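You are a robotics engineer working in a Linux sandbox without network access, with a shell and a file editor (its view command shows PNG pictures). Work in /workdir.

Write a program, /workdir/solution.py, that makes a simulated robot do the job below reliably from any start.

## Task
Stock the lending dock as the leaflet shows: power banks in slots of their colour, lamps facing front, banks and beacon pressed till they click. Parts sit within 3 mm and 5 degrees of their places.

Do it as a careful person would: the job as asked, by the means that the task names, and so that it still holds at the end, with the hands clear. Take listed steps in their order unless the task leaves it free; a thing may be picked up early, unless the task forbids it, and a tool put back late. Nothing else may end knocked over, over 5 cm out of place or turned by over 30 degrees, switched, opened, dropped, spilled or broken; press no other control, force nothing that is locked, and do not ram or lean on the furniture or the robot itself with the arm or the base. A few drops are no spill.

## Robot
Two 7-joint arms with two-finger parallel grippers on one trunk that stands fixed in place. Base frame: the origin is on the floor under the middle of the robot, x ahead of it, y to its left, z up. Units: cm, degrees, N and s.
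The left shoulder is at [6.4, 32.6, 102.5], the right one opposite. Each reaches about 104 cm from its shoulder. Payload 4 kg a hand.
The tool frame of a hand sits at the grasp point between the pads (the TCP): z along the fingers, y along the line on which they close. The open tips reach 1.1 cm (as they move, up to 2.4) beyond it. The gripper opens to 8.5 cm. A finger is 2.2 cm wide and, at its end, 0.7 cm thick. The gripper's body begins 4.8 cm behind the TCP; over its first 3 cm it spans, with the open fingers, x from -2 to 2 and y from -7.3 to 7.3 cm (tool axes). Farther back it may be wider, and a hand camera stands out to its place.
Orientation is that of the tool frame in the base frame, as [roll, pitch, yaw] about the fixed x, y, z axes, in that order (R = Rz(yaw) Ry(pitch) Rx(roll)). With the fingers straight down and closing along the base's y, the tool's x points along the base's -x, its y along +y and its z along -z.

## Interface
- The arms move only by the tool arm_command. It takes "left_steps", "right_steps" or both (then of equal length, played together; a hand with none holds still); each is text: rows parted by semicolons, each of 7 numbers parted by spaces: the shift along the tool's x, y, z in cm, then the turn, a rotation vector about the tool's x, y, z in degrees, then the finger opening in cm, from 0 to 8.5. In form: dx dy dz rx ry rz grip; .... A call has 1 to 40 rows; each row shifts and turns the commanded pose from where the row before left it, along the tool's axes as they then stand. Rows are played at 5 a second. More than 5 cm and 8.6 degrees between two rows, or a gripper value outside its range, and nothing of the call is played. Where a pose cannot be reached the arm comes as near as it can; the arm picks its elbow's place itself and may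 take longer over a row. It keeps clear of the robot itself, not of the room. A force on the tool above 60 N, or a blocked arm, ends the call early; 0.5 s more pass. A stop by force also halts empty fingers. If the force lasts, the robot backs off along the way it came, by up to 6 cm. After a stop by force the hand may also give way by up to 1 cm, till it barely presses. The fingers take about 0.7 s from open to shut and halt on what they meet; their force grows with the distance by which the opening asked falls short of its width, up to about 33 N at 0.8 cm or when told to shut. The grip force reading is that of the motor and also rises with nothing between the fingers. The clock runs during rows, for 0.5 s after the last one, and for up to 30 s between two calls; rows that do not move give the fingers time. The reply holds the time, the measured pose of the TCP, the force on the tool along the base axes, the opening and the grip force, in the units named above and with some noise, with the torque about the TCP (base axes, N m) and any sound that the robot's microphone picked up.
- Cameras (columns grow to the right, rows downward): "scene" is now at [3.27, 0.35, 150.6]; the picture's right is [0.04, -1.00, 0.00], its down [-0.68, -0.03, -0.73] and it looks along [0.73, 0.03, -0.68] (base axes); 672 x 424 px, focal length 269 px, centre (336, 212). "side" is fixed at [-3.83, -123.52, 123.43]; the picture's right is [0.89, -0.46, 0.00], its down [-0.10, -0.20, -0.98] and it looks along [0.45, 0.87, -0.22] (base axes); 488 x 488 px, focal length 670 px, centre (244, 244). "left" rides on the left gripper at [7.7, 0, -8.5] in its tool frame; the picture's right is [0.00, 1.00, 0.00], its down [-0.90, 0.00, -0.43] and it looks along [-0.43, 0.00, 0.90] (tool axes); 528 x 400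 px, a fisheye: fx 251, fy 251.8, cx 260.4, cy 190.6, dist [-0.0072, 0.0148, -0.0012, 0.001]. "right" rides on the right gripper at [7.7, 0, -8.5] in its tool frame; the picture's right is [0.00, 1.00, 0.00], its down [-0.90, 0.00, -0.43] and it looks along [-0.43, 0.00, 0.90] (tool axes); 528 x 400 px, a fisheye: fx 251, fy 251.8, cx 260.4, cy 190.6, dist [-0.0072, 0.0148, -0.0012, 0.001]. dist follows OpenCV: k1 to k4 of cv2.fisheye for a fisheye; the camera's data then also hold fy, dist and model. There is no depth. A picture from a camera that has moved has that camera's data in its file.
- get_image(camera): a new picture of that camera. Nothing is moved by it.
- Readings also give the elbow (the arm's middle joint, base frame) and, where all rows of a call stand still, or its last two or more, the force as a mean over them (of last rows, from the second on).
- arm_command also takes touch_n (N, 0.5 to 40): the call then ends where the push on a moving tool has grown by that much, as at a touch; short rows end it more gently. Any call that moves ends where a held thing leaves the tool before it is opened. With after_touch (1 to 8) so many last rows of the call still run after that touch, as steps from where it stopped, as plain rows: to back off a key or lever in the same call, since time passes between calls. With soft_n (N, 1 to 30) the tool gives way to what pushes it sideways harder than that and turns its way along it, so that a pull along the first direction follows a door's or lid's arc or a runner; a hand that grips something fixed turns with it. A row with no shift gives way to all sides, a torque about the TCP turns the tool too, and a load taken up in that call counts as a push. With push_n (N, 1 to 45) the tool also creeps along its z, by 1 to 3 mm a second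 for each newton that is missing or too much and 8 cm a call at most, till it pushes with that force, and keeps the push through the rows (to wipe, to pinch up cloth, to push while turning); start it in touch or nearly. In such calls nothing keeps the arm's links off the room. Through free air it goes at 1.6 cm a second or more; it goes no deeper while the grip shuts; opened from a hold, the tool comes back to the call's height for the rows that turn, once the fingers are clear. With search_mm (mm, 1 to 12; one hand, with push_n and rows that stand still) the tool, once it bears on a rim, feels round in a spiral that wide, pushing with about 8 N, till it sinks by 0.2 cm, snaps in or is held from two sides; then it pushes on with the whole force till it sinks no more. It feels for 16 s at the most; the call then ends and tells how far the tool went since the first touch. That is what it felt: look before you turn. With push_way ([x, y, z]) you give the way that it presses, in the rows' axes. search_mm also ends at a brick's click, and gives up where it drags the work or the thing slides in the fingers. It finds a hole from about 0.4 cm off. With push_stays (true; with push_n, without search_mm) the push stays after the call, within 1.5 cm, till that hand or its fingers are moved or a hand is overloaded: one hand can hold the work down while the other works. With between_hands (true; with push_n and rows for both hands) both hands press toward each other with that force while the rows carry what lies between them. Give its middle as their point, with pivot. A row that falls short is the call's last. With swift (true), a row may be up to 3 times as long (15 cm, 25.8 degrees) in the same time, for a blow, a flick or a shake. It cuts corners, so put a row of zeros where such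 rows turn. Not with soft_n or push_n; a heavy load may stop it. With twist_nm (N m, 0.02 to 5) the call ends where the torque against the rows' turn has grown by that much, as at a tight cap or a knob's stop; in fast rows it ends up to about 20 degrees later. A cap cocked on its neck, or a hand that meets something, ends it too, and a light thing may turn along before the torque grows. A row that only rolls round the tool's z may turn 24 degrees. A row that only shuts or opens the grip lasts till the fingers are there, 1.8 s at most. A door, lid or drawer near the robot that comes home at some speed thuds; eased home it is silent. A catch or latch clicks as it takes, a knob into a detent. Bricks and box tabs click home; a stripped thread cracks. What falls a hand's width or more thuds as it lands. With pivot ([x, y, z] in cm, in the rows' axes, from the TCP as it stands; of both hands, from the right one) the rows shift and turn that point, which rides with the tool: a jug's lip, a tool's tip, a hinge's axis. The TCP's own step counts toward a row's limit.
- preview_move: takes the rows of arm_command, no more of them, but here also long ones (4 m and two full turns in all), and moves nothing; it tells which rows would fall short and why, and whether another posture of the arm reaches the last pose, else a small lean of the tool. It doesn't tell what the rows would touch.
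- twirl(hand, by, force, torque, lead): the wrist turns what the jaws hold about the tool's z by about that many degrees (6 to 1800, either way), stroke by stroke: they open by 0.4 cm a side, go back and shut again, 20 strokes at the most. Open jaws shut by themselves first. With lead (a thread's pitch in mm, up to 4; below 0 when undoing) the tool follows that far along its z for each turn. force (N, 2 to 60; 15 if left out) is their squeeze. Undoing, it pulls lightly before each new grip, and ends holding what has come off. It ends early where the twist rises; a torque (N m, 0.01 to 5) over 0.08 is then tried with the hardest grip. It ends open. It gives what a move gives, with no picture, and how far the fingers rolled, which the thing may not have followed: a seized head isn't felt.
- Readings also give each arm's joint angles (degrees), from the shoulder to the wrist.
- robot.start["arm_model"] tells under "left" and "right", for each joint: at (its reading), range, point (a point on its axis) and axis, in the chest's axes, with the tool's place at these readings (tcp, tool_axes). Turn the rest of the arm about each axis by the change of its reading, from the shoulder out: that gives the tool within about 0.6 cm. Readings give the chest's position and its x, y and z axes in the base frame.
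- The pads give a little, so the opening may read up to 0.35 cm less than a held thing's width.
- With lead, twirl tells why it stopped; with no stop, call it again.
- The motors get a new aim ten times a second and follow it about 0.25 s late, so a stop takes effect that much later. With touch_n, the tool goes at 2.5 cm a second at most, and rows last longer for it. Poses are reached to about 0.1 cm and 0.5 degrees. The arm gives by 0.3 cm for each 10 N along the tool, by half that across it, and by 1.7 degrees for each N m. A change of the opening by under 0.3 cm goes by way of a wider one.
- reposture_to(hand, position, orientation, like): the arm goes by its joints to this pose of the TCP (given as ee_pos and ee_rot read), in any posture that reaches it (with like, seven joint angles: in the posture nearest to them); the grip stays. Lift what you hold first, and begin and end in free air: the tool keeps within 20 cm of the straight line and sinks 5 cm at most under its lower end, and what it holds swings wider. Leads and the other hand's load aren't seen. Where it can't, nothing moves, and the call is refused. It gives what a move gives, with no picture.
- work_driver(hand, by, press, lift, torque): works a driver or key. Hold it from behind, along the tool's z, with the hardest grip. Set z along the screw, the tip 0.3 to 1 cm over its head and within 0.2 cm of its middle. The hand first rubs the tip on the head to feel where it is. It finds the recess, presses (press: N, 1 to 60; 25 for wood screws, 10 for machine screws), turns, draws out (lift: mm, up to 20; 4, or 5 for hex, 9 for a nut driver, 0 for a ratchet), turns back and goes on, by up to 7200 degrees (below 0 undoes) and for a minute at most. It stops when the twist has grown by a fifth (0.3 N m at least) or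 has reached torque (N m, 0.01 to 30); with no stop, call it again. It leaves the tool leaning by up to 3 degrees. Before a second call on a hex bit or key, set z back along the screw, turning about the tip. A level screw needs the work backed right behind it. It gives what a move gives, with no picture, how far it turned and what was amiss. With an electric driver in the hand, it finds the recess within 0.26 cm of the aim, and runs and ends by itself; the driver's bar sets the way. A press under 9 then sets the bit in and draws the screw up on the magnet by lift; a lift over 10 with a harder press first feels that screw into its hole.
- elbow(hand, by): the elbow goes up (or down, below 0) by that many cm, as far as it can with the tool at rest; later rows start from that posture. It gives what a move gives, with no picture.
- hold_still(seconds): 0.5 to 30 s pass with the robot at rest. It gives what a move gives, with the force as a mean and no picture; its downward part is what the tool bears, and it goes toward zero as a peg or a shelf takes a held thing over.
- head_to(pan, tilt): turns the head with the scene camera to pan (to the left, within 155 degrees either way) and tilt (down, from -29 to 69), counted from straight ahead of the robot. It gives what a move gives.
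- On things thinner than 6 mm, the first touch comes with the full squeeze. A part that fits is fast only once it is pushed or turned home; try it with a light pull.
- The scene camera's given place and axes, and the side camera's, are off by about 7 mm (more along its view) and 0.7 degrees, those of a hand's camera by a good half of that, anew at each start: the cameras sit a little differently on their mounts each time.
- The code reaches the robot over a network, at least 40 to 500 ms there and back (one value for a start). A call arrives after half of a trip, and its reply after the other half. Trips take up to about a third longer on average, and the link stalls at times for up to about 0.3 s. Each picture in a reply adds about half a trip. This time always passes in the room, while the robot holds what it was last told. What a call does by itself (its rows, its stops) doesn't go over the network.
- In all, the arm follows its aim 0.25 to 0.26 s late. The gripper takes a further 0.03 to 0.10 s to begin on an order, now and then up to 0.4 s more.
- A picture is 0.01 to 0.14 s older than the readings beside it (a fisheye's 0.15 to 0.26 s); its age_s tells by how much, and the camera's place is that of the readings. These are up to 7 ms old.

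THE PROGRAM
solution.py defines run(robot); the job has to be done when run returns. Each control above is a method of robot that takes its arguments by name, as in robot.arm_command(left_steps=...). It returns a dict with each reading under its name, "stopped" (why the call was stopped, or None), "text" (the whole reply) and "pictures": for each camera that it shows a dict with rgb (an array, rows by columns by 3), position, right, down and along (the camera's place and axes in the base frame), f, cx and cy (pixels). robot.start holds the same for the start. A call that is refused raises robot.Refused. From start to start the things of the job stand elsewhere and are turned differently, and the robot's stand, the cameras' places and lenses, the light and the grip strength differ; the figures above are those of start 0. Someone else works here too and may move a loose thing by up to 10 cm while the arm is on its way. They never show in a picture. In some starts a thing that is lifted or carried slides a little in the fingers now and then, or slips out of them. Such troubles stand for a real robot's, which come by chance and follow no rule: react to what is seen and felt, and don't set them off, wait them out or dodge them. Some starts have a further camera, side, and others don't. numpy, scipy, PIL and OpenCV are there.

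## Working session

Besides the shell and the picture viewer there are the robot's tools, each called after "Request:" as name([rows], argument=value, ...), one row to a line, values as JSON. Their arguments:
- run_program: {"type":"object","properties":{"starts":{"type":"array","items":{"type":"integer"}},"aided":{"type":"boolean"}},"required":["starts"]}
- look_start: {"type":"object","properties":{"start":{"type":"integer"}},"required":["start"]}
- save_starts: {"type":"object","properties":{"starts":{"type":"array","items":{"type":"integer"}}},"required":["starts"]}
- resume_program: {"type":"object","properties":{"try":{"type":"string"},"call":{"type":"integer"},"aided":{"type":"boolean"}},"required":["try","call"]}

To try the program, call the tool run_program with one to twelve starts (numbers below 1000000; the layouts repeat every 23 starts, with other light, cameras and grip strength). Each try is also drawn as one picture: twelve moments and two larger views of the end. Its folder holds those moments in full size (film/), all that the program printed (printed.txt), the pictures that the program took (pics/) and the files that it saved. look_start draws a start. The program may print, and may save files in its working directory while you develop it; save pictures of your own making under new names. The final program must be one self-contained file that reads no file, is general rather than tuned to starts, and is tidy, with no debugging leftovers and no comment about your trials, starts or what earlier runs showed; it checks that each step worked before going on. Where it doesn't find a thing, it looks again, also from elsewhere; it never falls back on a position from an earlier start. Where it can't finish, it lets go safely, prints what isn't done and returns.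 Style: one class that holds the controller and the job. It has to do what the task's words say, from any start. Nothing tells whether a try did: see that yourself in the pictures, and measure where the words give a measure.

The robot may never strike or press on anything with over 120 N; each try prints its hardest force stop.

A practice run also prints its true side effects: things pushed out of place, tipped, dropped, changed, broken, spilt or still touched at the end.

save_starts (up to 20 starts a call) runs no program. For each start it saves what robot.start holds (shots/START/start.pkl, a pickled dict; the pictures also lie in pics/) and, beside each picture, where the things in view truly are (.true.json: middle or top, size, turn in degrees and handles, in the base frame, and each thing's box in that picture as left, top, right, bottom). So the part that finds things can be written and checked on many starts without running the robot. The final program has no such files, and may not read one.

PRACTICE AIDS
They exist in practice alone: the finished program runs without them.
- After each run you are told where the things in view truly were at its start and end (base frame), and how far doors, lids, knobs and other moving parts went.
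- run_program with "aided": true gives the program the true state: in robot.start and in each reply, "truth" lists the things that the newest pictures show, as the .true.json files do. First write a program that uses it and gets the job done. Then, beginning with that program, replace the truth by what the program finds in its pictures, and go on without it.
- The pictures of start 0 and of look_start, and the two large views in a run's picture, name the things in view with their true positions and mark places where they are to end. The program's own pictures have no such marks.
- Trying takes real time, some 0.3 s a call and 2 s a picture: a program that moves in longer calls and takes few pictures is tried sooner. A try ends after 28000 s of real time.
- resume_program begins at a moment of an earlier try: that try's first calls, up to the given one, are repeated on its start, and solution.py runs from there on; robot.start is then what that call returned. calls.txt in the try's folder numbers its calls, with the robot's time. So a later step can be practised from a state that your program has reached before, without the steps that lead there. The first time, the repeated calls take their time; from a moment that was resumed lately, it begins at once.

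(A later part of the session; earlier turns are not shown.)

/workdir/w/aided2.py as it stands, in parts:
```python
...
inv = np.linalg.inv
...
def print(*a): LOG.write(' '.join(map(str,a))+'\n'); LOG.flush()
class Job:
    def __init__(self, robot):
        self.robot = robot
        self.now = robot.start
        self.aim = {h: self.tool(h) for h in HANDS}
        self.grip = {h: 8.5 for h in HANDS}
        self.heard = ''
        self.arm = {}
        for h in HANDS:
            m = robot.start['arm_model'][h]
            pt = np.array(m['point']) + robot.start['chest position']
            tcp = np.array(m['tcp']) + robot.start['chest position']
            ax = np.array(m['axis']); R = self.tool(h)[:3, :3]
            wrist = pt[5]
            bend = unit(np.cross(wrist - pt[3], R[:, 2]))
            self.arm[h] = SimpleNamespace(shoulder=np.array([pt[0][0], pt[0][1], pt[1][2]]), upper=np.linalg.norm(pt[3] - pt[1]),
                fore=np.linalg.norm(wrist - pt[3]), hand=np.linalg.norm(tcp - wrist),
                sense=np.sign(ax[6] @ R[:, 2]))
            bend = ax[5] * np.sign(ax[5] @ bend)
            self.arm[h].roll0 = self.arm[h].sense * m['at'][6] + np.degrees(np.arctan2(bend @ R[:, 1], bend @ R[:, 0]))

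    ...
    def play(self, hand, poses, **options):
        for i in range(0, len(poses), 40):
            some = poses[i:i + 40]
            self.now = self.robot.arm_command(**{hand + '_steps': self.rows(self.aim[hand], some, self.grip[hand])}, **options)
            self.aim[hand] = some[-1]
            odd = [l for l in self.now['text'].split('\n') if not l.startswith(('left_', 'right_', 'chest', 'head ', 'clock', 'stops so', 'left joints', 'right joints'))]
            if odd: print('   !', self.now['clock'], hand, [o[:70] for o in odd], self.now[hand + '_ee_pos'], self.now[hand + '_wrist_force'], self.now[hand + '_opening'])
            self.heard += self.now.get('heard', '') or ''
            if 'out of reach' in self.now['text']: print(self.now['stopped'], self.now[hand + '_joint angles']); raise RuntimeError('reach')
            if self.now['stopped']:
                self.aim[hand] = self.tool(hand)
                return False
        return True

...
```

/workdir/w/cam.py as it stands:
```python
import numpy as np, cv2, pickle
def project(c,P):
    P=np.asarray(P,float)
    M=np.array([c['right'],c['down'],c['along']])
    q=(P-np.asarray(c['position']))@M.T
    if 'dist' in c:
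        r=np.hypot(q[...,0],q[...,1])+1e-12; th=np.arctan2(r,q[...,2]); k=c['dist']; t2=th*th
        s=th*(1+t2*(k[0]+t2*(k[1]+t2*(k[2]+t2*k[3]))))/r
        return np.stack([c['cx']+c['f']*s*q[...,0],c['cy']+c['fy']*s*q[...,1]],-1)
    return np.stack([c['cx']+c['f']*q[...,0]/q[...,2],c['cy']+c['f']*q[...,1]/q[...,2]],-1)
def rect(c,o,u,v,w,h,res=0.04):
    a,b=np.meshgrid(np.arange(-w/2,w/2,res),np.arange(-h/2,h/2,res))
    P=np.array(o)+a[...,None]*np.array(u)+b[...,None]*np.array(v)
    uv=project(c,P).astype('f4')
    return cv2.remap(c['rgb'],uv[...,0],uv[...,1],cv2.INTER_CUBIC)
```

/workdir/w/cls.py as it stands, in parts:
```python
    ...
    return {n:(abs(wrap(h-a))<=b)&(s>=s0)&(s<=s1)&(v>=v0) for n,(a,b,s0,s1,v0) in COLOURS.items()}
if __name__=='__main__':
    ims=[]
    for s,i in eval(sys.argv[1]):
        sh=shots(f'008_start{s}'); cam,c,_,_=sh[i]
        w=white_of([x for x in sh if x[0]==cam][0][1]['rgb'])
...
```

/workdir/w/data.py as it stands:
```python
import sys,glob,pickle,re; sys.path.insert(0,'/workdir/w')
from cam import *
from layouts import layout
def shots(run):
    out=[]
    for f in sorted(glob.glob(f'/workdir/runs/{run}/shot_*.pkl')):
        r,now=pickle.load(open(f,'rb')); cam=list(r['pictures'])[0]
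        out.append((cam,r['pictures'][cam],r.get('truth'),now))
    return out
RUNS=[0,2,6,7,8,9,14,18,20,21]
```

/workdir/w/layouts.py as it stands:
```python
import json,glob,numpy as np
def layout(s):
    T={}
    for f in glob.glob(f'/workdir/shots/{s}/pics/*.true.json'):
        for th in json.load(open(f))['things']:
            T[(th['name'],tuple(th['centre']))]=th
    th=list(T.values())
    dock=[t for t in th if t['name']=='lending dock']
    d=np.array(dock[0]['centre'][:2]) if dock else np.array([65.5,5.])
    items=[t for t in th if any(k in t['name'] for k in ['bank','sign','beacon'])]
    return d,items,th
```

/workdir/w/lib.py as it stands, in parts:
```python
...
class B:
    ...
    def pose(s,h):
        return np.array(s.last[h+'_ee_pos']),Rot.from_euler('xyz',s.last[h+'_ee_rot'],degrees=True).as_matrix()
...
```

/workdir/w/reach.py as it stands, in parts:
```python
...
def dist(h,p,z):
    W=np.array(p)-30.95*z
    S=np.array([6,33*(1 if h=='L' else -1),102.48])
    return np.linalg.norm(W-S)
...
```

View /workdir/w/a.png

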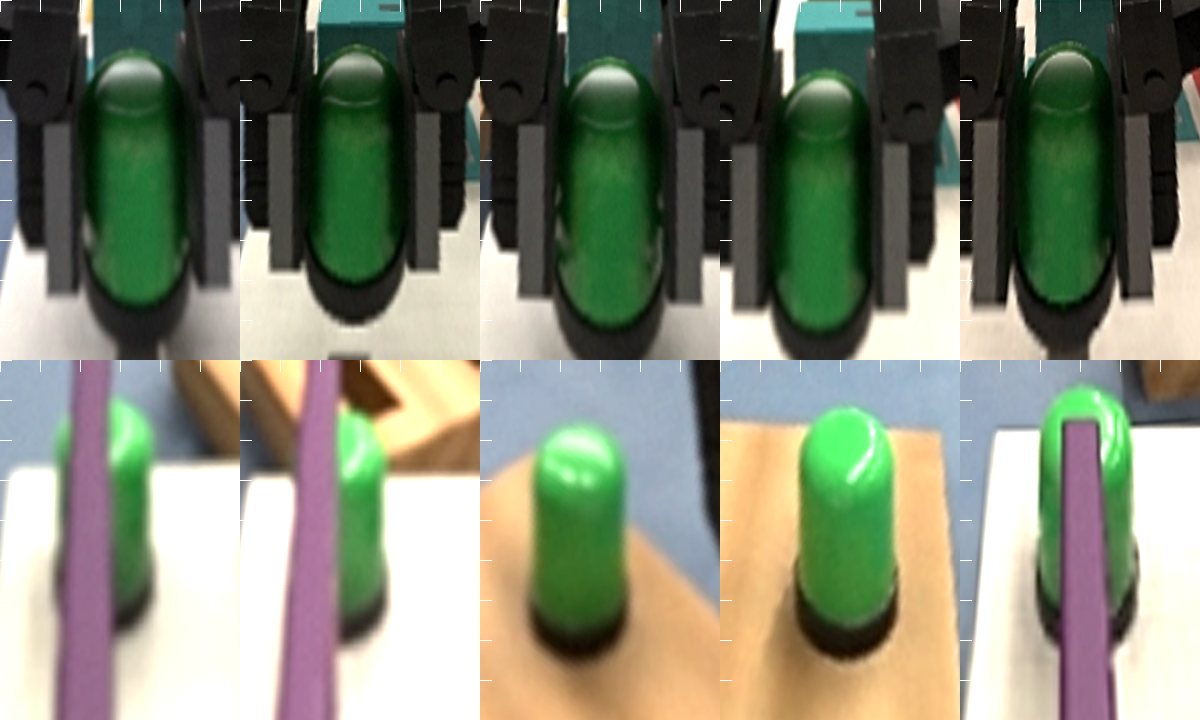

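```bash
cd /workdir && cat > w/p1_vision.py <<'E'
"""Stock the lending dock: six power banks, the ready beacon and the sign, in the leaflet's order.

Units are cm, degrees and N. Poses are 4 x 4 matrices in the base frame. A thing's own frame sits
at its middle, with x toward its back, y along its width and z up.
"""
import itertools
from types import SimpleNamespace as Record

import cv2
import numpy as np
from numpy.linalg import inv, norm
from scipy.optimize import least_squares
from scipy.spatial import ConvexHull
from scipy.spatial.transform import Rotation

HANDS = {'left': 1, 'right': -1}
UP = np.array([0., 0., 1.])
DOWN = np.diag([-1., 1., -1.])


# ---------------------------------------------------------------- geometry

def turn(axes, degrees):
    return Rotation.from_euler(axes, degrees, degrees=True).as_matrix()


def to_rotvec(R):
    return Rotation.from_matrix(R).as_rotvec(degrees=True)


def from_rotvec(v):
    return Rotation.from_rotvec(v, degrees=True).as_matrix()


def frame(place=(0, 0, 0), R=np.eye(3)):
    T = np.zeros(np.broadcast_shapes(np.shape(place)[:-1], R.shape[:-2]) + (4, 4))
    T[..., :3, :3], T[..., :3, 3], T[..., 3, 3] = R, place, 1
    return T


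def nudge(change):
    """The pose of a shift and a rotation vector, six numbers in all."""
    return frame(change[..., :3], from_rotvec(change[..., 3:]))


def shifted(T, by):
    return frame(T[..., :3, 3] + by, T[..., :3, :3])


def rotated(T, vectors):
    return vectors @ np.swapaxes(T[..., :3, :3], -1, -2)


def placed(T, points):
    return rotated(T, points) + T[..., None, :3, 3]


def apart(A, B):
    """Distance and angle between two poses."""
    return norm(A[:3, 3] - B[:3, 3]), norm(to_rotvec(A[:3, :3].T @ B[:3, :3]))


def unit(v):
    return v / (norm(v, axis=-1, keepdims=True) + 1e-9)


def dot(a, b):
    return np.sum(a * b, axis=-1)


def angle(a, b):
    return np.degrees(np.arccos(np.clip(dot(unit(a), unit(b)), -1, 1)))


def wrap(degrees):
    return (degrees + 180) % 360 - 180


def ramp(value, zero, one):
    return np.clip((value - zero) / (one - zero), 0, 1)


def box(middle, size):
    return np.array([middle, np.multiply(size, .5)], float)


def corners(block):
    return block[0] + block[1] * list(itertools.product((-1, 1), repeat=3))


def clearance(poses, boxes, things):
    """For each pose of a body made of boxes: its gap to the things, along the best separating axis."""
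    own = np.swapaxes(poses[:, :3, :3], 1, 2)
    middles = placed(poses, boxes[:, 0])
    least = np.full(len(poses), np.inf)
    for thing in things:
        theirs = np.broadcast_to(thing.pose[:3, :3].T, own.shape)
        crossed = unit(np.cross(own[:, :, None], theirs[:, None])).reshape(-1, 9, 3)
        axes = np.concatenate([own, theirs, crossed], 1).transpose(0, 2, 1)
        reach = boxes[:, 1] @ abs(own @ axes)
        for middle, half in thing.boxes:
            gaps = abs((middles - placed(thing.pose, middle)) @ axes) - reach - (half @ abs(theirs @ axes))[:, None]
            least = np.minimum(least, gaps.max(2).min(1))
    return least


# ---------------------------------------------------------------- the things of the job

TABLE_HEIGHT = 74.
DOCK_SIZE = (17, 26, 7)
# Name and place in the dock's frame, in the leaflet's order: back row, front row, beacon, sign.
SEATS = [('teal', (.2, -8, 3.3)), ('red', (.2, 0, 3.3)), ('yellow', (.2, 8, 3.3)),
         ('yellow', (-5.2, -8, 3.3)), ('teal', (-5.2, 0, 3.3)), ('red', (-5.2, 8, 3.3)),
         ('beacon', (5.8, -9.5, 4.8)), ('sign', (6, 2, 6.7))]
# Hue, its spread, and the saturations from which the colour is possible and sure.
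HUES = {'red': (0, 17, .2, .45), 'yellow': (48, 11, .25, .55), 'teal': (183, 17, .2, .4), 'green': (128, 32, .15, .35),
        'purple': (300, 40, .12, .28), 'wood': (29, 11, .15, .3), 'table': (217, 15, .08, .18)}


def patch(colour, points, count=160):
    """A convex piece of one colour, with probes spread evenly over its surface."""
    hull = ConvexHull(points)
    triangles = points[hull.simplices]
    areas = norm(np.cross(triangles[:, 1] - triangles[:, 0], triangles[:, 2] - triangles[:, 0]), axis=1)
    steps = (np.arange(count) + .5) / count
    which = np.searchsorted(np.cumsum(areas) / areas.sum(), steps)
    u, v = np.sqrt(steps * count * .755 % 1), steps * count * .57 % 1
    probes = np.einsum('kn,nkd->nd', [1 - u, u * v, u * (1 - v)], triangles[which])
    return Record(colour=colour, points=points, probes=probes, normals=hull.equations[which, :3], area=hull.area / count)


def make(name):
    """The model of a thing: its solid boxes, its coloured patches and how high its middle stands over the table."""
    marks = []
    if name == 'dock':
        stands, boxes = 3.5, [box((0, 0, 0), DOCK_SIZE)]
        patches = [patch('white', corners(boxes[0]), 400), patch('purple', corners(box((-8.5, 0, 0), (.02, 24, 5.2))))]
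        patches += [patch(colour, corners(box((x, y, 3.5), (3.19, 7.44, .02))), 60) for colour, (x, y, _) in SEATS[:6]]
    elif name == 'rack':
        stands, boxes = 1.6, [box((0, 0, 0), (23, 9.6, 3.2))]
        patches = [patch('wood', corners(boxes[0]), 300)]
    elif name == 'leaflet':
        stands, boxes = 4., [box((9.7, 0, 2.25 * k - 1.75), (19.4 - 3.2 * k, 42, 4.5 * k + 4.5)) for k in range(6)]
        around = [box((-2, 0, -4), (4, 48, .02)), box((2, 23, -4), (4, 4, .02)), box((2, -23, -4), (4, 4, .02))]
        patches = [patch('white', corners(box((1.4, 0, 0), (.02, 42, 8.5))) @ turn('y', 20).T)]
        patches += [patch('table', corners(strip), 60) for strip in around]
    elif name == 'sign':
        stands, boxes = 6.3, [box((0, 0, 1.15), (.6, 12, 7.7)), box((0, 0, -3.85), (.6, 6, 2.3))]
        patches = [patch('purple', corners(boxes[0])), patch('purple', corners(boxes[1]), 40)]
    elif name == 'beacon':
        stands, boxes = 4.5, [box((0, 0, .7), (2.5, 2.5, 4)), box((0, 0, -2), (1, 1, 1.4))]
        rings = [(r * np.cos(a), r * np.sin(a), z) for z, r in ((-.6, 1.25), (1.8, 1.13), (2.35, .9), (2.7, .4))
                 for a in np.arange(16) * np.pi / 8]
        patches = [patch('green', np.array(rings), 100)]
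    else:
        stands, boxes = 6.2, [box((0, 0, 0), (1.7, 6, 10.8))]
        patches = [patch(name, corners(boxes[0]))]
    return Record(name=name, stands=stands, boxes=np.array(boxes), patches=patches, pose=None)


def finger_tip(opening):
    """How far the finger tips reach beyond the TCP; they swing on links."""
    return np.sqrt(5.72 ** 2 - (opening / 2 - .45) ** 2) - 3.2


def hand_boxes(opening):
    """The hand in its tool frame: fingers, linkage, palm, wrist and camera."""
    tip, half = finger_tip(opening), opening / 2
    fingers = [box((0, side * (half + thick / 2), tip - start - long / 2), (wide, thick, long))
               for side in (1, -1) for wide, thick, start, long in ((2.2, .75, 0, 1.5), (2.2, 1.4, 1.5, 2.25), (3.9, 3.1, 3.75, 3))]
    return np.array(fingers + [box((0, 0, -7.4), (4, 13 + .2 * opening, 5.2)), box((0, 0, -22), (9, 9, 28)),
                               box((7.5, 0, -11), (7, 11, 6))])


# ---------------------------------------------------------------- pictures

def colour_maps(rgb):
    """For each colour, how well every pixel of a white-balanced picture shows it, from 0 to 1."""
    hue, saturation, value = cv2.split(cv2.cvtColor(cv2.GaussianBlur(rgb, (0, 0), .6), cv2.COLOR_RGB2HSV))
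    lit = ramp(saturation * value, .02, .05)
    maps = {name: ramp(abs(wrap(hue - middle)), spread + 2, spread - 3) * ramp(saturation, low, high) * lit
            for name, (middle, spread, low, high) in HUES.items()}
    maps['white'] = ramp(saturation, .2, .1) * ramp(value, .4, .6)
    return maps


def pixels(view, local):
    """Where points, given in the camera's frame, fall in its picture."""
    if view.dist is None:
        scale = 1 / np.maximum(local[..., 2], 1e-3)
    else:
        radius = np.hypot(local[..., 0], local[..., 1]) + 1e-9
        off = np.arctan2(radius, local[..., 2])
        scale = off * np.polyval([*view.dist[::-1], 1], off * off) / radius
    return local[..., :2] * scale[..., None] * view.focal + view.centre


def rays(view, spots):
    """The directions, in the camera's frame, in which pixels look."""
    flat = (spots - view.centre) / view.focal
    if view.dist is None:
        return unit(np.concatenate([flat, np.ones_like(flat[..., :1])], -1))
    off = radius = norm(flat, axis=-1, keepdims=True)
    for _ in range(3):
        off = radius / np.polyval([*view.dist[::-1], 1], off * off)
    return np.concatenate([unit(flat) * np.sin(off), np.cos(off)], -1)


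def sample(image, spots):
    """The values of a picture at the nearest pixels; zero outside it."""
    column, row = np.rint(spots[..., 0]).astype(int), np.rint(spots[..., 1]).astype(int)
    height, width = image.shape
    inside = (column >= 0) & (column < width) & (row >= 0) & (row < height)
    return image[row * inside, column * inside] * inside


def outline(piece, local_pose, spacing=.35):
    """Points round a patch's silhouette, in its own frame, and the way along the silhouette at each."""
    local = placed(local_pose, piece.points)
    axis = unit(local.mean(0))
    across = unit(np.cross((.1, 1, 0), axis))
    flat = local @ np.array([across, np.cross(axis, across)]).T / np.maximum(local @ axis, .1)[:, None]
    ring = piece.points[ConvexHull(flat, qhull_options='QJ').vertices]
    sides = np.roll(ring, -1, 0) - ring
    ends = np.cumsum(norm(sides, axis=1))
    along = np.arange(spacing / 2, ends[-1], spacing)
    which = np.searchsorted(ends, along)
    ways = unit(sides[which])
    return ring[which] + sides[which] - ways * (ends[which] - along)[:, None], ways


def with_scenery(view, things):
    """The view with what is known to be in it: how far each pixel sees, and which colours are accounted for."""
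    height, width = view.rgb.shape[:2]
    ways = rays(view, np.stack(np.meshgrid(np.arange(1, width, 3), np.arange(1, height, 3)), -1)).astype(np.float32)
    depth = np.full(ways.shape[:2], 1e3, np.float32)
    taken = {colour: np.zeros((height, width), np.uint8) for colour in view.colours}
    for thing in things + view.hands:
        eye = inv(thing.pose) @ view.pose
        slopes = 1 / (np.moveaxis(rotated(eye, ways), -1, 0) + 1e-9)
        for middle, half in thing.boxes:
            centre, spread = slopes * (middle - eye[:3, 3])[:, None, None], abs(slopes) * half[:, None, None]
            enters, leaves = (centre - spread).max(0), (centre + spread).min(0)
            depth = np.where((enters > 0) & (enters < leaves), np.minimum(depth, enters), depth)
        for piece in thing.patches:
            local = placed(inv(eye), outline(piece, inv(eye), 1)[0])
            if local[:, 2].min() > 1:
                ring = [np.int32(np.rint(pixels(view, local)))]
                cv2.polylines(cv2.fillPoly(taken[piece.colour], ring, 1), ring, True, 1, 3)
    depth = cv2.resize(cv2.erode(np.float32(depth), np.ones((2, 2))), (width, height), interpolation=cv2.INTER_NEAREST)
    ground = view.colours['table'] + view.colours['white'] + view.colours['wood']
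    evidence = {colour: shown * (1 - taken[colour]) - (1 - shown) * np.clip(ground - shown, .3, 1)
                for colour, shown in view.colours.items()}
    return Record(**vars(view), depth=depth * (view.rgb.max(2) > 0), evidence=evidence)


def support(thing, poses, views):
    """For each pose: by how many pixels the pictures speak for the thing being there, and how many they show of it."""
    votes, shown = np.zeros(len(poses)), np.zeros(len(poses))
    for view in views:
        local_poses = inv(view.pose) @ poses
        for piece in thing.patches:
            local = placed(local_poses, piece.probes)
            distance, spots = norm(local, axis=-1), pixels(view, local)
            area = np.maximum(0, -dot(rotated(local_poses, piece.normals), local)) / np.maximum(distance, 5) ** 3
            area *= piece.area * view.focal[0] ** 2 * (distance < sample(view.depth, spots) + .3)
            votes += dot(area, sample(view.evidence[piece.colour], spots))
            shown += area.sum(1)
    return votes, shown


def climb(thing, poses, views, spread, rounds=14):
    """The best-supported pose near the given ones, by a random search that narrows round by round."""
    random = np.random.default_rng(0)
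    votes = support(thing, poses, views)[0]
    for k in range(rounds):
        best = np.argsort(-votes)[:max(3, 48 >> k // 3)]
        poses, votes = poses[best], votes[best]
        tried = poses[:, None] @ nudge(random.normal(size=(200 // len(best), 6)) * spread * .85 ** k)
        tried = np.concatenate([poses[:, None], tried], 1)
        results = support(thing, tried.reshape(-1, 4, 4), views)[0].reshape(len(best), -1)
        poses, votes = tried[np.arange(len(best)), results.argmax(1)], results.max(1)
    return poses[votes.argmax()]


def edges(piece, pose, view, reach):
    """Match a patch's silhouette to colour edges up to `reach` pixels away.

    Gives the matched points, the edges' places and normals in the picture, and the number of points in sight.
    """
    local_pose = inv(view.pose) @ pose
    points, ways = outline(piece, local_pose)
    local = placed(local_pose, points)
    spots = pixels(view, local)
    normals = unit(pixels(view, placed(local_pose, points + .05 * ways)) - spots)[:, ::-1] * (1, -1)
    in_sight = np.all([norm(local, axis=1) < sample(view.depth, spots + k * normals) + .8 for k in (-2, 2)], 0)
    offsets = np.arange(-reach - 3, reach + 3.1, .5)
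    line = np.float32(spots[:, None] + offsets[:, None] * normals[:, None])
    rgb, shown = (cv2.remap(image, line, None, cv2.INTER_LINEAR) for image in (view.rgb, view.colours[piece.colour]))
    slope = norm(np.roll(rgb, -1, 1) - np.roll(rgb, 1, 1), axis=2)
    inner, outer = (np.mean([np.roll(shown, side * k, 1) for k in (3, 4, 5)], 0) for side in (1, -1))
    leaving = np.maximum(inner - outer, 0) * (abs(offsets) <= reach)
    peak = (leaving * np.sqrt(slope) * np.exp(-(offsets / reach) ** 2 / 2)).argmax(1)
    weights = slope ** 2 * (abs(offsets - offsets[peak, None]) < 1.6) + 1e-12
    found = spots + normals * (dot(weights, offsets) / weights.sum(1))[:, None]
    good = in_sight & (leaving[np.arange(len(peak)), peak] > .3)
    return points[good], found[good], normals[good], in_sight.sum()


def fit(thing, pose, views, spread, pivot=None, cameras=(), reaches=(8, 5, 3, 2)):
    """Refine a pose on the edges in the views; `spread` is its expected error in the axes of `pivot`.

    The mounts of the named cameras are refined along with it. Gives the pose, the corrections to those mounts,
    and the share of the silhouette that was found where it then belongs.
    """
    pivot = pose if pivot is None else pivot
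    scale = np.array([spread] + [(.4, .4, .4, .4, .4, .4)] * len(cameras))
    pieces = [piece for piece in thing.patches if piece.colour != 'white']

    def unpack(x):
        change, *mounts = nudge(x.reshape(-1, 6) * scale)
        return pivot @ change @ inv(pivot) @ pose, dict(zip(cameras, mounts))

    def misses(x):
        moved, mounts = unpack(x)
        return np.concatenate([
            dot(pixels(view, placed(inv(view.pose @ mounts.get(view.camera, np.eye(4))) @ moved, points)) - found, normals)
            for view, points, found, normals in matches])

    x = np.zeros(scale.size)
    for reach in reaches:
        moved, mounts = unpack(x)
        matches, in_sight = [], 0
        for view in views:
            seen_from = Record(**{**vars(view), 'pose': view.pose @ mounts.get(view.camera, np.eye(4))})
            *lists, counts = zip(*(edges(piece, moved, seen_from, reach) for piece in pieces))
            matches.append((view, *map(np.concatenate, lists)))
            in_sight += sum(counts)
        x = least_squares(lambda x: np.append(misses(x), 1.5 * x), x, loss='cauchy', f_scale=reach / 3, max_nfev=15).x
    return *unpack(x), np.sum(abs(misses(x)) < 1.2) / max(in_sight, 15)
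E
cat > w/t1.py <<'E'
import sys,time; sys.path.insert(0,'/workdir/w')
exec(open('/workdir/w/p1_vision.py').read())
from data import shots,RUNS,layout
def tool_of(now,h): return frame(now[h+'_ee_pos'],turn('xyz',now[h+'_ee_rot']))
class Eyes:
    def __init__(s): s.white={}; s.mount={c:np.eye(4) for c in ('left','right','scene')}
    def view(s,shot):
        cam,c,truth,now=shot
        if cam not in s.white:
            g=c['rgb'].reshape(-1,3); v=g.min(1); s.white[cam]=np.median(g[v>=np.percentile(v,97)],0)
        rgb=np.float32(c['rgb']/s.white[cam])
        R=Rotation.from_matrix(np.array([c['right'],c['down'],c['along']]).T).as_matrix()
        return Record(camera=cam,pose=frame(c['position'],R)@s.mount[cam],rgb=rgb,colours=colour_maps(rgb),focal=np.array([c['f'],c.get('fy',c['f'])]),centre=np.array([c['cx'],c['cy']]),dist=c.get('dist'),
          hands=[Record(pose=tool_of(now,h),boxes=hand_boxes(now[h+'_opening']),patches=[]) for h in HANDS])
def search(thing,views,table,upright=True):
    grid=np.mgrid[25:105:1.2,-65:65:1.2,0:1].reshape(3,-1).T+(0,0,table+thing.stands)
    top=thing.patches[0]
    probe=grid+(0,0,top.points[:,2].max()-.3)
    votes=sum(sample(v.evidence[top.colour],pixels(v,placed(inv(v.pose),probe))) for v in views)
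    seeds=grid[np.argsort(-votes)[:120]]
    rnd=np.random.default_rng(0)
    poses=frame(np.repeat(seeds,6,0),turn('z',rnd.uniform(-90,90,len(seeds)*6)))
    return climb(thing,poses,views,(1.2,1.2,0,0,0,10))
def calibrate(s,sh,verbose=True):
    d,items,th=layout(s); E=Eyes(); t0=time.time()
    V=[E.view(x) for x in sh[:9]]
    dock=make('dock'); sv=with_scenery(V[0],[])
    grid=np.mgrid[35:95:2.5,-40:40:2.5,0:1].reshape(3,-1).T+(0,0,77.5)
    D0=climb(dock,frame(grid),[sv],(1.5,1.5,0,0,0,8))
    v0,n0=support(dock,D0[None],[sv])
    W=[with_scenery(v,[]) for v in V[1:]]
    D1=climb(dock,D0[None],W[:2],(1,1,.3,0,0,2))
    D,m,q=fit(dock,D1,W,(1,1,1,.01,.01,2),cameras=('left','right'),reaches=(10,6,3,2))
    m['scene']=inv(V[0].pose)@D@inv(D0)@V[0].pose
    E.mount=m
    for v in V: v.pose=v.pose@m[v.camera]
    tr=np.array([*d,77.5]); f=lambda T:np.round([*(T[:3,3]-tr),to_rotvec(T[:3,:3])[2]],2)
    if verbose: print(s,f(D0),np.round(v0/n0,2),f(D1),f(D),round(q,2),*[np.round([*m[c][:3,3],*to_rotvec(m[c][:3,:3])],2) for c in HANDS],round(time.time()-t0,1))
    dock.pose=D
    return E,V,dock
if __name__=='__main__':
    np.set_printoptions(suppress=True,linewidth=200)
    for s in RUNS: calibrate(s,shots(f'008_start{s}'))
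E
python3 w/t1.py
```

```text
0 [-0.76  1.07  0.   -1.03] [0.42] [-0.35 -0.47  0.9   0.07] [-0.02 -0.    0.05 -3.37] 0.71 [ 0.31 -0.07  0.77 -0.11 -1.41  3.27] [ 0.14  0.17 -0.05  0.03 -1.21  3.03] 7.6
2 [ 0.69  0.26  0.   -0.96] [0.41] [-0.13 -0.37  0.2   0.43] [ 0.09 -0.01 -0.13  0.26] 0.75 [-0.21  0.06  0.35 -0.04 -0.15  0.21] [ 0.69 -0.28 -0.14 -0.22  0.18 -0.41] 5.9
6 [-0.55  1.55  0.   -1.21] [0.42] [-0.26 -0.42  0.52 -0.1 ] [-0.   -0.02  0.01  0.69] 0.71 [ 0.13  0.14  0.44  0.06  0.58 -0.03] [-0.07 -0.13 -0.54  0.03 -0.27 -0.68] 6.3
7 [-0.68  0.44  0.   -2.69] [0.44] [ 0.11 -0.15 -0.02  0.46] [ 0.07 -0.   -0.14  0.05] 0.67 [-0.04  0.11 -0.3   0.07  0.1   0.22] [ 0.49  0.23  0.57 -0.33 -0.07  0.  ] 6.3
8 [-0.35 -1.98  0.    0.2 ] [0.39] [-0.39 -0.29 -0.07 -0.31] [-0.01 -0.05 -0.03 -0.53] 0.68 [-0.34  0.36  0.08 -0.35 -0.13 -0.01] [-0.08  0.1   0.01  0.07  0.02  0.36] 6.1
9 [-1.28 -1.49  0.    0.66] [0.41] [-0.24 -0.08 -0.44  0.  ] [ 0.04  0.02 -0.18  0.09] 0.67 [-0.5  -0.03 -0.07  0.06 -0.01  0.27] [-0.31  0.37 -0.28 -0.23 -0.31  0.05] 6.0
14 [ 1.08 -0.6   0.   -0.39] [0.42] [-0.35 -0.57  0.64 -0.34] [-0.05 -0.04  0.06 -0.18] 0.7 [-0.14 -0.1   0.46 -0.37 -0.03  0.16] [-0.4   0.05 -0.15  0.08  0.13  0.23] 6.0
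18 [-0.33 -0.62  0.   -0.37] [0.42] [-0.01 -0.36 -0.25  0.02] [ 0.05 -0.02 -0.09 -0.3 ] 0.72 [-0.23  0.25  0.    0.03 -0.13  0.29] [-0.02 -0.12 -0.88  0.28 -0.01  0.06] 5.9
20 [ 0.03 -0.73  0.   -0.47] [0.44] [-0.03 -0.71  0.56  1.97] [ 0.03  0.02 -0.04 -0.16] 0.67 [ 0.22  0.09  0.74 -0.32  0.43  0.2 ] [ 0.24  0.45  0.28 -0.08 -0.18  0.28] 6.3
21 [ 0.28 -0.69  0.    0.28] [0.43] [ 0.49 -0.45 -0.38 -0.41] [-0.03 -0.04 -0.02 -0.86] 0.71 [ 0.6  -0.08 -0.46 -0.17 -0.3   0.9 ] [ 0.59  0.09  0.2  -0.24 -0.6   0.84] 6.7
```

```bash
cd /workdir && python3 - <<'E'
import re
s=open('w/p1_vision.py').read()
s=s.replace("""        x = least_squares(lambda x: np.append(misses(x), 1.5 * x), x, loss='cauchy', f_scale=reach / 3, max_nfev=15).x
""","""        for _ in range(3):
            miss = misses(x)
            slopes = np.array([misses(x + step) - miss for step in .01 * np.eye(len(x))]) / .01
            weighted = slopes / (1 + (4 * miss / reach) ** 2)
            x = x - np.linalg.solve(weighted @ slopes.T + 2 * np.eye(len(x)), weighted @ miss + 2 * x)
""").replace("from scipy.optimize import least_squares\n","")
open('w/p1_vision.py','w').write(s)
E
cat > w/ov.py <<'E'
def overlay(view,things,scale=2,reach=3):
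    im=np.uint8(np.clip(cv2.resize(view.rgb,None,fx=scale,fy=scale,interpolation=cv2.INTER_CUBIC)*220,0,255))[...,::-1].copy()
    for t in things:
        for p in t.patches:
            if p.colour=='white': continue
            L=inv(view.pose)@t.pose
            for u in pixels(view,placed(L,outline(p,L)[0])): cv2.circle(im,tuple(np.int32(np.rint((u+.5)*scale-.5).clip(-1e4,1e4))),1,(255,0,0),-1)
            if hasattr(view,'depth'):
                for u in edges(p,t.pose,view,reach)[1]: cv2.circle(im,tuple(np.int32(np.rint((u+.5)*scale-.5))),1,(0,255,0),-1)
    return im[::-1,::-1] if view.camera!='scene' else im
def sheet(ims,cols=2,out='/workdir/w/a.png'):
    h=max(i.shape[0] for i in ims); w=max(i.shape[1] for i in ims)
    ims=[np.pad(i,((0,h-i.shape[0]),(0,w-i.shape[1]),(0,0))) for i in ims]
    while len(ims)%cols: ims.append(ims[0]*0)
    cv2.imwrite(out,np.vstack([np.hstack(ims[i:i+cols]) for i in range(0,len(ims),cols)]))
E
python3 w/t1.py; python3 - <<'E'
__name__='x'
exec(open('/workdir/w/t1.py').read()); exec(open('/workdir/w/ov.py').read())
E,V,dock=calibrate(0,shots('008_start0'),False)
sheet([overlay(with_scenery(v,[]),[dock])[150:750,100:900] for v in (V[1],V[2],V[3],V[8])])
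E
```

```text
0 [-0.76  1.07  0.   -1.03] [0.42] [-0.35 -0.47  0.9   0.07] [-0.03  0.    0.08 -0.67] 0.71 [ 0.14 -0.15  0.74 -0.3  -0.36  0.6 ] [-0.03  0.16 -0.11 -0.04 -0.19  0.43] 6.0
2 [ 0.69  0.26  0.   -0.96] [0.41] [-0.13 -0.37  0.2   0.43] [ 0.09 -0.01 -0.13  0.19] 0.75 [-0.2   0.06  0.34 -0.04 -0.19  0.26] [ 0.67 -0.27 -0.14 -0.19  0.2  -0.33] 5.9
6 [-0.55  1.55  0.   -1.21] [0.42] [-0.26 -0.42  0.52 -0.1 ] [-0.01 -0.03  0.01  0.41] 0.71 [0.19 0.15 0.42 0.05 0.37 0.2 ] [-0.1  -0.11 -0.54  0.08 -0.26 -0.39] 5.6
7 [-0.68  0.44  0.   -2.69] [0.44] [ 0.11 -0.15 -0.02  0.46] [ 0.07 -0.01 -0.14  0.08] 0.67 [-0.04  0.11 -0.3   0.05  0.11  0.19] [ 0.47  0.24  0.56 -0.3  -0.01 -0.02] 5.7
8 [-0.35 -1.98  0.    0.2 ] [0.39] [-0.39 -0.29 -0.07 -0.31] [-0.01 -0.05 -0.02 -0.42] 0.68 [-0.35  0.38  0.08 -0.32 -0.1  -0.13] [-0.07  0.1   0.    0.06  0.03  0.24] 5.8
9 [-1.28 -1.49  0.    0.66] [0.41] [-0.24 -0.08 -0.44  0.  ] [ 0.04  0.02 -0.18  0.15] 0.67 [-0.49 -0.03 -0.07  0.05 -0.01  0.2 ] [-0.32  0.36 -0.28 -0.24 -0.27 -0.  ] 6.2
14 [ 1.08 -0.6   0.   -0.39] [0.42] [-0.35 -0.57  0.64 -0.34] [-0.05 -0.04  0.06 -0.12] 0.7 [-0.14 -0.09  0.46 -0.34 -0.01  0.1 ] [-0.38  0.05 -0.15  0.07  0.11  0.16] 5.9
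18 [-0.33 -0.62  0.   -0.37] [0.42] [-0.01 -0.36 -0.25  0.02] [ 0.05 -0.02 -0.1  -0.24] 0.72 [-0.22  0.25  0.    0.03 -0.13  0.21] [-0.02 -0.13 -0.88  0.27  0.01  0.01] 5.9
20 [ 0.03 -0.73  0.   -0.47] [0.44] [-0.03 -0.71  0.56  1.97] [ 0.03  0.02 -0.03 -0.04] 0.68 [ 0.24  0.1   0.73 -0.3   0.4   0.07] [ 0.23  0.43  0.27 -0.13 -0.12  0.17] 5.7
21 [ 0.28 -0.69  0.    0.28] [0.43] [ 0.49 -0.45 -0.38 -0.41] [-0.02 -0.03 -0.02 -0.25] 0.71 [ 0.53 -0.09 -0.43 -0.16 -0.    0.36] [ 0.54  0.06  0.2  -0.29 -0.33  0.27] 5.8
```

View /workdir/w/a.png

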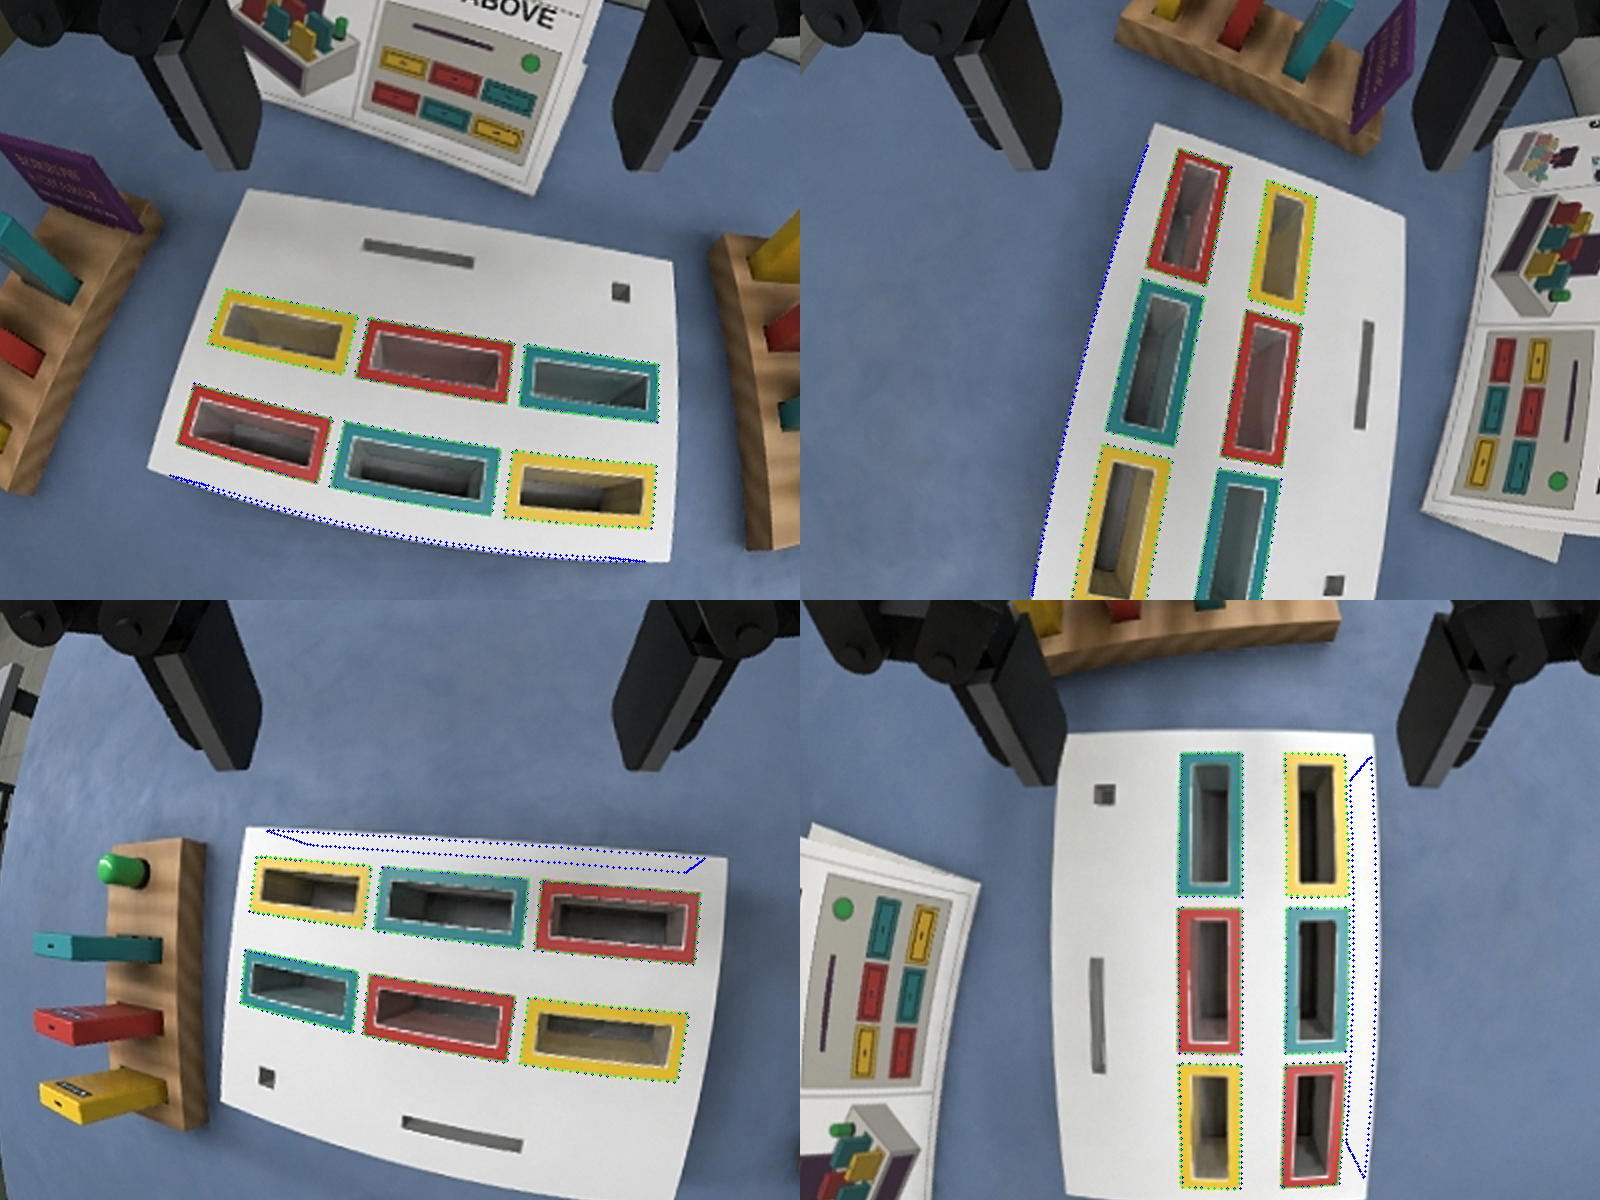

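```bash
cd /workdir && cat > w/t2.py <<'E'
__name__='x'
exec(open('/workdir/w/t1.py').read())
from scipy.optimize import least_squares
np.set_printoptions(suppress=True,linewidth=200)
for s in RUNS:
    sh=shots(f'008_start{s}'); E,V,dock=calibrate(s,sh,False); d,_,_=layout(s)
    Dt=frame((*d,77.5))
    for cam in HANDS:
        M=[]
        for i,x in enumerate(sh):
            if x[0]==cam and (i<9 or (i-9)%4 in (0,3)):
                v=with_scenery(E.view(x),[])
                seated=[]
                for k,p in enumerate(dock.patches[2:]):
                    if i>=9 and k<=(i-9)//4: continue
                    pts,f,n,c=edges(p,dock.pose,v,3)
                    if len(pts)>20: M.append((v,pts,f,n,i))
        def res(x,lens):
            out=[]
            for v,pts,f,n,i in M:
                u=pixels(v,placed(inv(v.pose@inv(E.mount[cam])@nudge(x[:6]))@Dt,pts+(0,0,x[10]*0)))
                u=(u-v.centre)*(1+lens*x[6]/100)+v.centre+lens*x[7:9]
                out.append(dot(u-f,n))
            return np.concatenate(out)
        o=[]
        for lens in (0,1):
            r=least_squares(res,np.zeros(11),args=(lens,),loss='cauchy',f_scale=.5)
            o.append(f'{np.round(r.x[:6+3*lens],2)} mad {np.median(abs(r.fun)):.3f}')
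        print(s,cam[0],len(set(m[4] for m in M)),*o)
E
python3 w/t2.py
```

```text
0 l 8 [ 0.15 -0.28  0.88 -0.47 -0.18 -0.15] mad 0.397 [ 0.19 -0.25  1.2  -0.53 -0.19 -0.14 -1.26  0.44  0.54] mad 0.373
0 r 10 [-0.13  0.04 -0.06 -0.27  0.23 -0.3 ] mad 0.282 [-0.03  0.04 -0.28 -0.3   0.24 -0.32  0.79  1.01  0.16] mad 0.263
2 l 7 [-0.13 -0.01  0.19 -0.34 -0.37  0.59] mad 0.499 [-0.06  0.3   0.07 -0.85  0.33  0.53  0.5   3.62  4.88] mad 0.446
2 r 10 [ 0.65 -0.18 -0.37 -0.18  0.17 -0.15] mad 0.228 [ 0.67 -0.18 -0.4  -0.17  0.16 -0.15  0.13  0.08 -0.01] mad 0.230
6 l 8 [ 0.06  0.06  0.44 -0.11  0.55  0.69] mad 0.392 [ 0.22  0.15  0.16 -0.47  0.17  0.6   1.1  -0.08  2.4 ] mad 0.361
6 r 10 [-0.04 -0.06 -0.5   0.24 -0.52  0.06] mad 0.277 [-0.12 -0.18 -0.24  0.32 -0.59  0.09 -0.99 -1.01 -1.56] mad 0.266
7 l 7 [-0.06  0.2  -0.5   0.11  0.08  0.32] mad 0.339 [-0.04  0.24 -0.7  -0.17  0.66  0.35  0.7   2.71  1.57] mad 0.315
7 r 9 [ 0.41  0.18  0.37 -0.55  0.09 -0.01] mad 0.403 [ 0.36  0.23  0.11 -0.76 -0.81 -0.05  0.86 -4.4   1.39] mad 0.385
8 l 7 [-0.44  0.32  0.08 -0.43  0.19 -0.38] mad 0.309 [-0.33  0.42 -0.46 -0.91  0.66 -0.41  2.08  3.06  3.12] mad 0.285
8 r 10 [-0.12  0.09 -0.02  0.05  0.18  0.02] mad 0.279 [-0.14  0.07  0.21 -0.04  0.78  0.06 -0.82  2.39  0.11] mad 0.281
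9 l 8 [-0.6   0.08 -0.26  0.15  0.13  0.44] mad 0.170 [-0.53  0.06 -0.16  0.29  0.47  0.44 -0.38  2.1  -0.84] mad 0.177
9 r 9 [-0.35  0.36 -0.43 -0.32 -0.32  0.16] mad 0.243 [-0.33  0.4  -0.56 -0.4  -0.27  0.15  0.44  0.39  0.72] mad 0.226
14 l 8 [-0.12 -0.2   0.58 -0.51 -0.01  0.  ] mad 0.240 [-0.07 -0.14  0.4  -0.53  0.48  0.05  0.73  2.65  0.67] mad 0.245
14 r 8 [-0.33 -0.04 -0.06 -0.07  0.04  0.1 ] mad 0.342 [-0.39 -0.06  0.48  0.01 -0.01  0.12 -1.97 -0.75 -0.51] mad 0.327
18 l 10 [-0.29  0.42 -0.05  0.26  0.03  0.1 ] mad 0.346 [-0.27  0.42 -0.17  0.1  -0.34  0.09  0.44 -1.42  0.71] mad 0.342
18 r 8 [-0.05 -0.   -1.    0.44  0.07 -0.18] mad 0.157 [-0.05 -0.07 -0.87  0.6   0.57 -0.11 -0.5   2.14 -1.29] mad 0.140
20 l 7 [ 0.26  0.39  0.73  0.32  0.4  -0.07] mad 0.369 [ 0.21  0.26  1.31  0.45  0.17 -0.08 -2.26 -1.5  -1.7 ] mad 0.344
20 r 9 [ 0.05  0.4   0.24 -0.24  0.28  0.02] mad 0.421 [ 0.27  0.51 -0.2  -0.57 -0.41 -0.1   1.66 -1.02  2.64] mad 0.415
21 l 7 [ 0.58 -0.23 -0.4  -0.43 -0.08  0.1 ] mad 0.454 [ 0.52 -0.22 -0.45 -0.07 -0.77  0.12  0.2  -3.56 -1.47] mad 0.465
21 r 10 [ 0.6   0.02  0.24 -0.35 -0.44  0.02] mad 0.144 [ 0.62  0.03  0.27 -0.44 -0.25  0.02 -0.13  0.94  0.51] mad 0.142
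```

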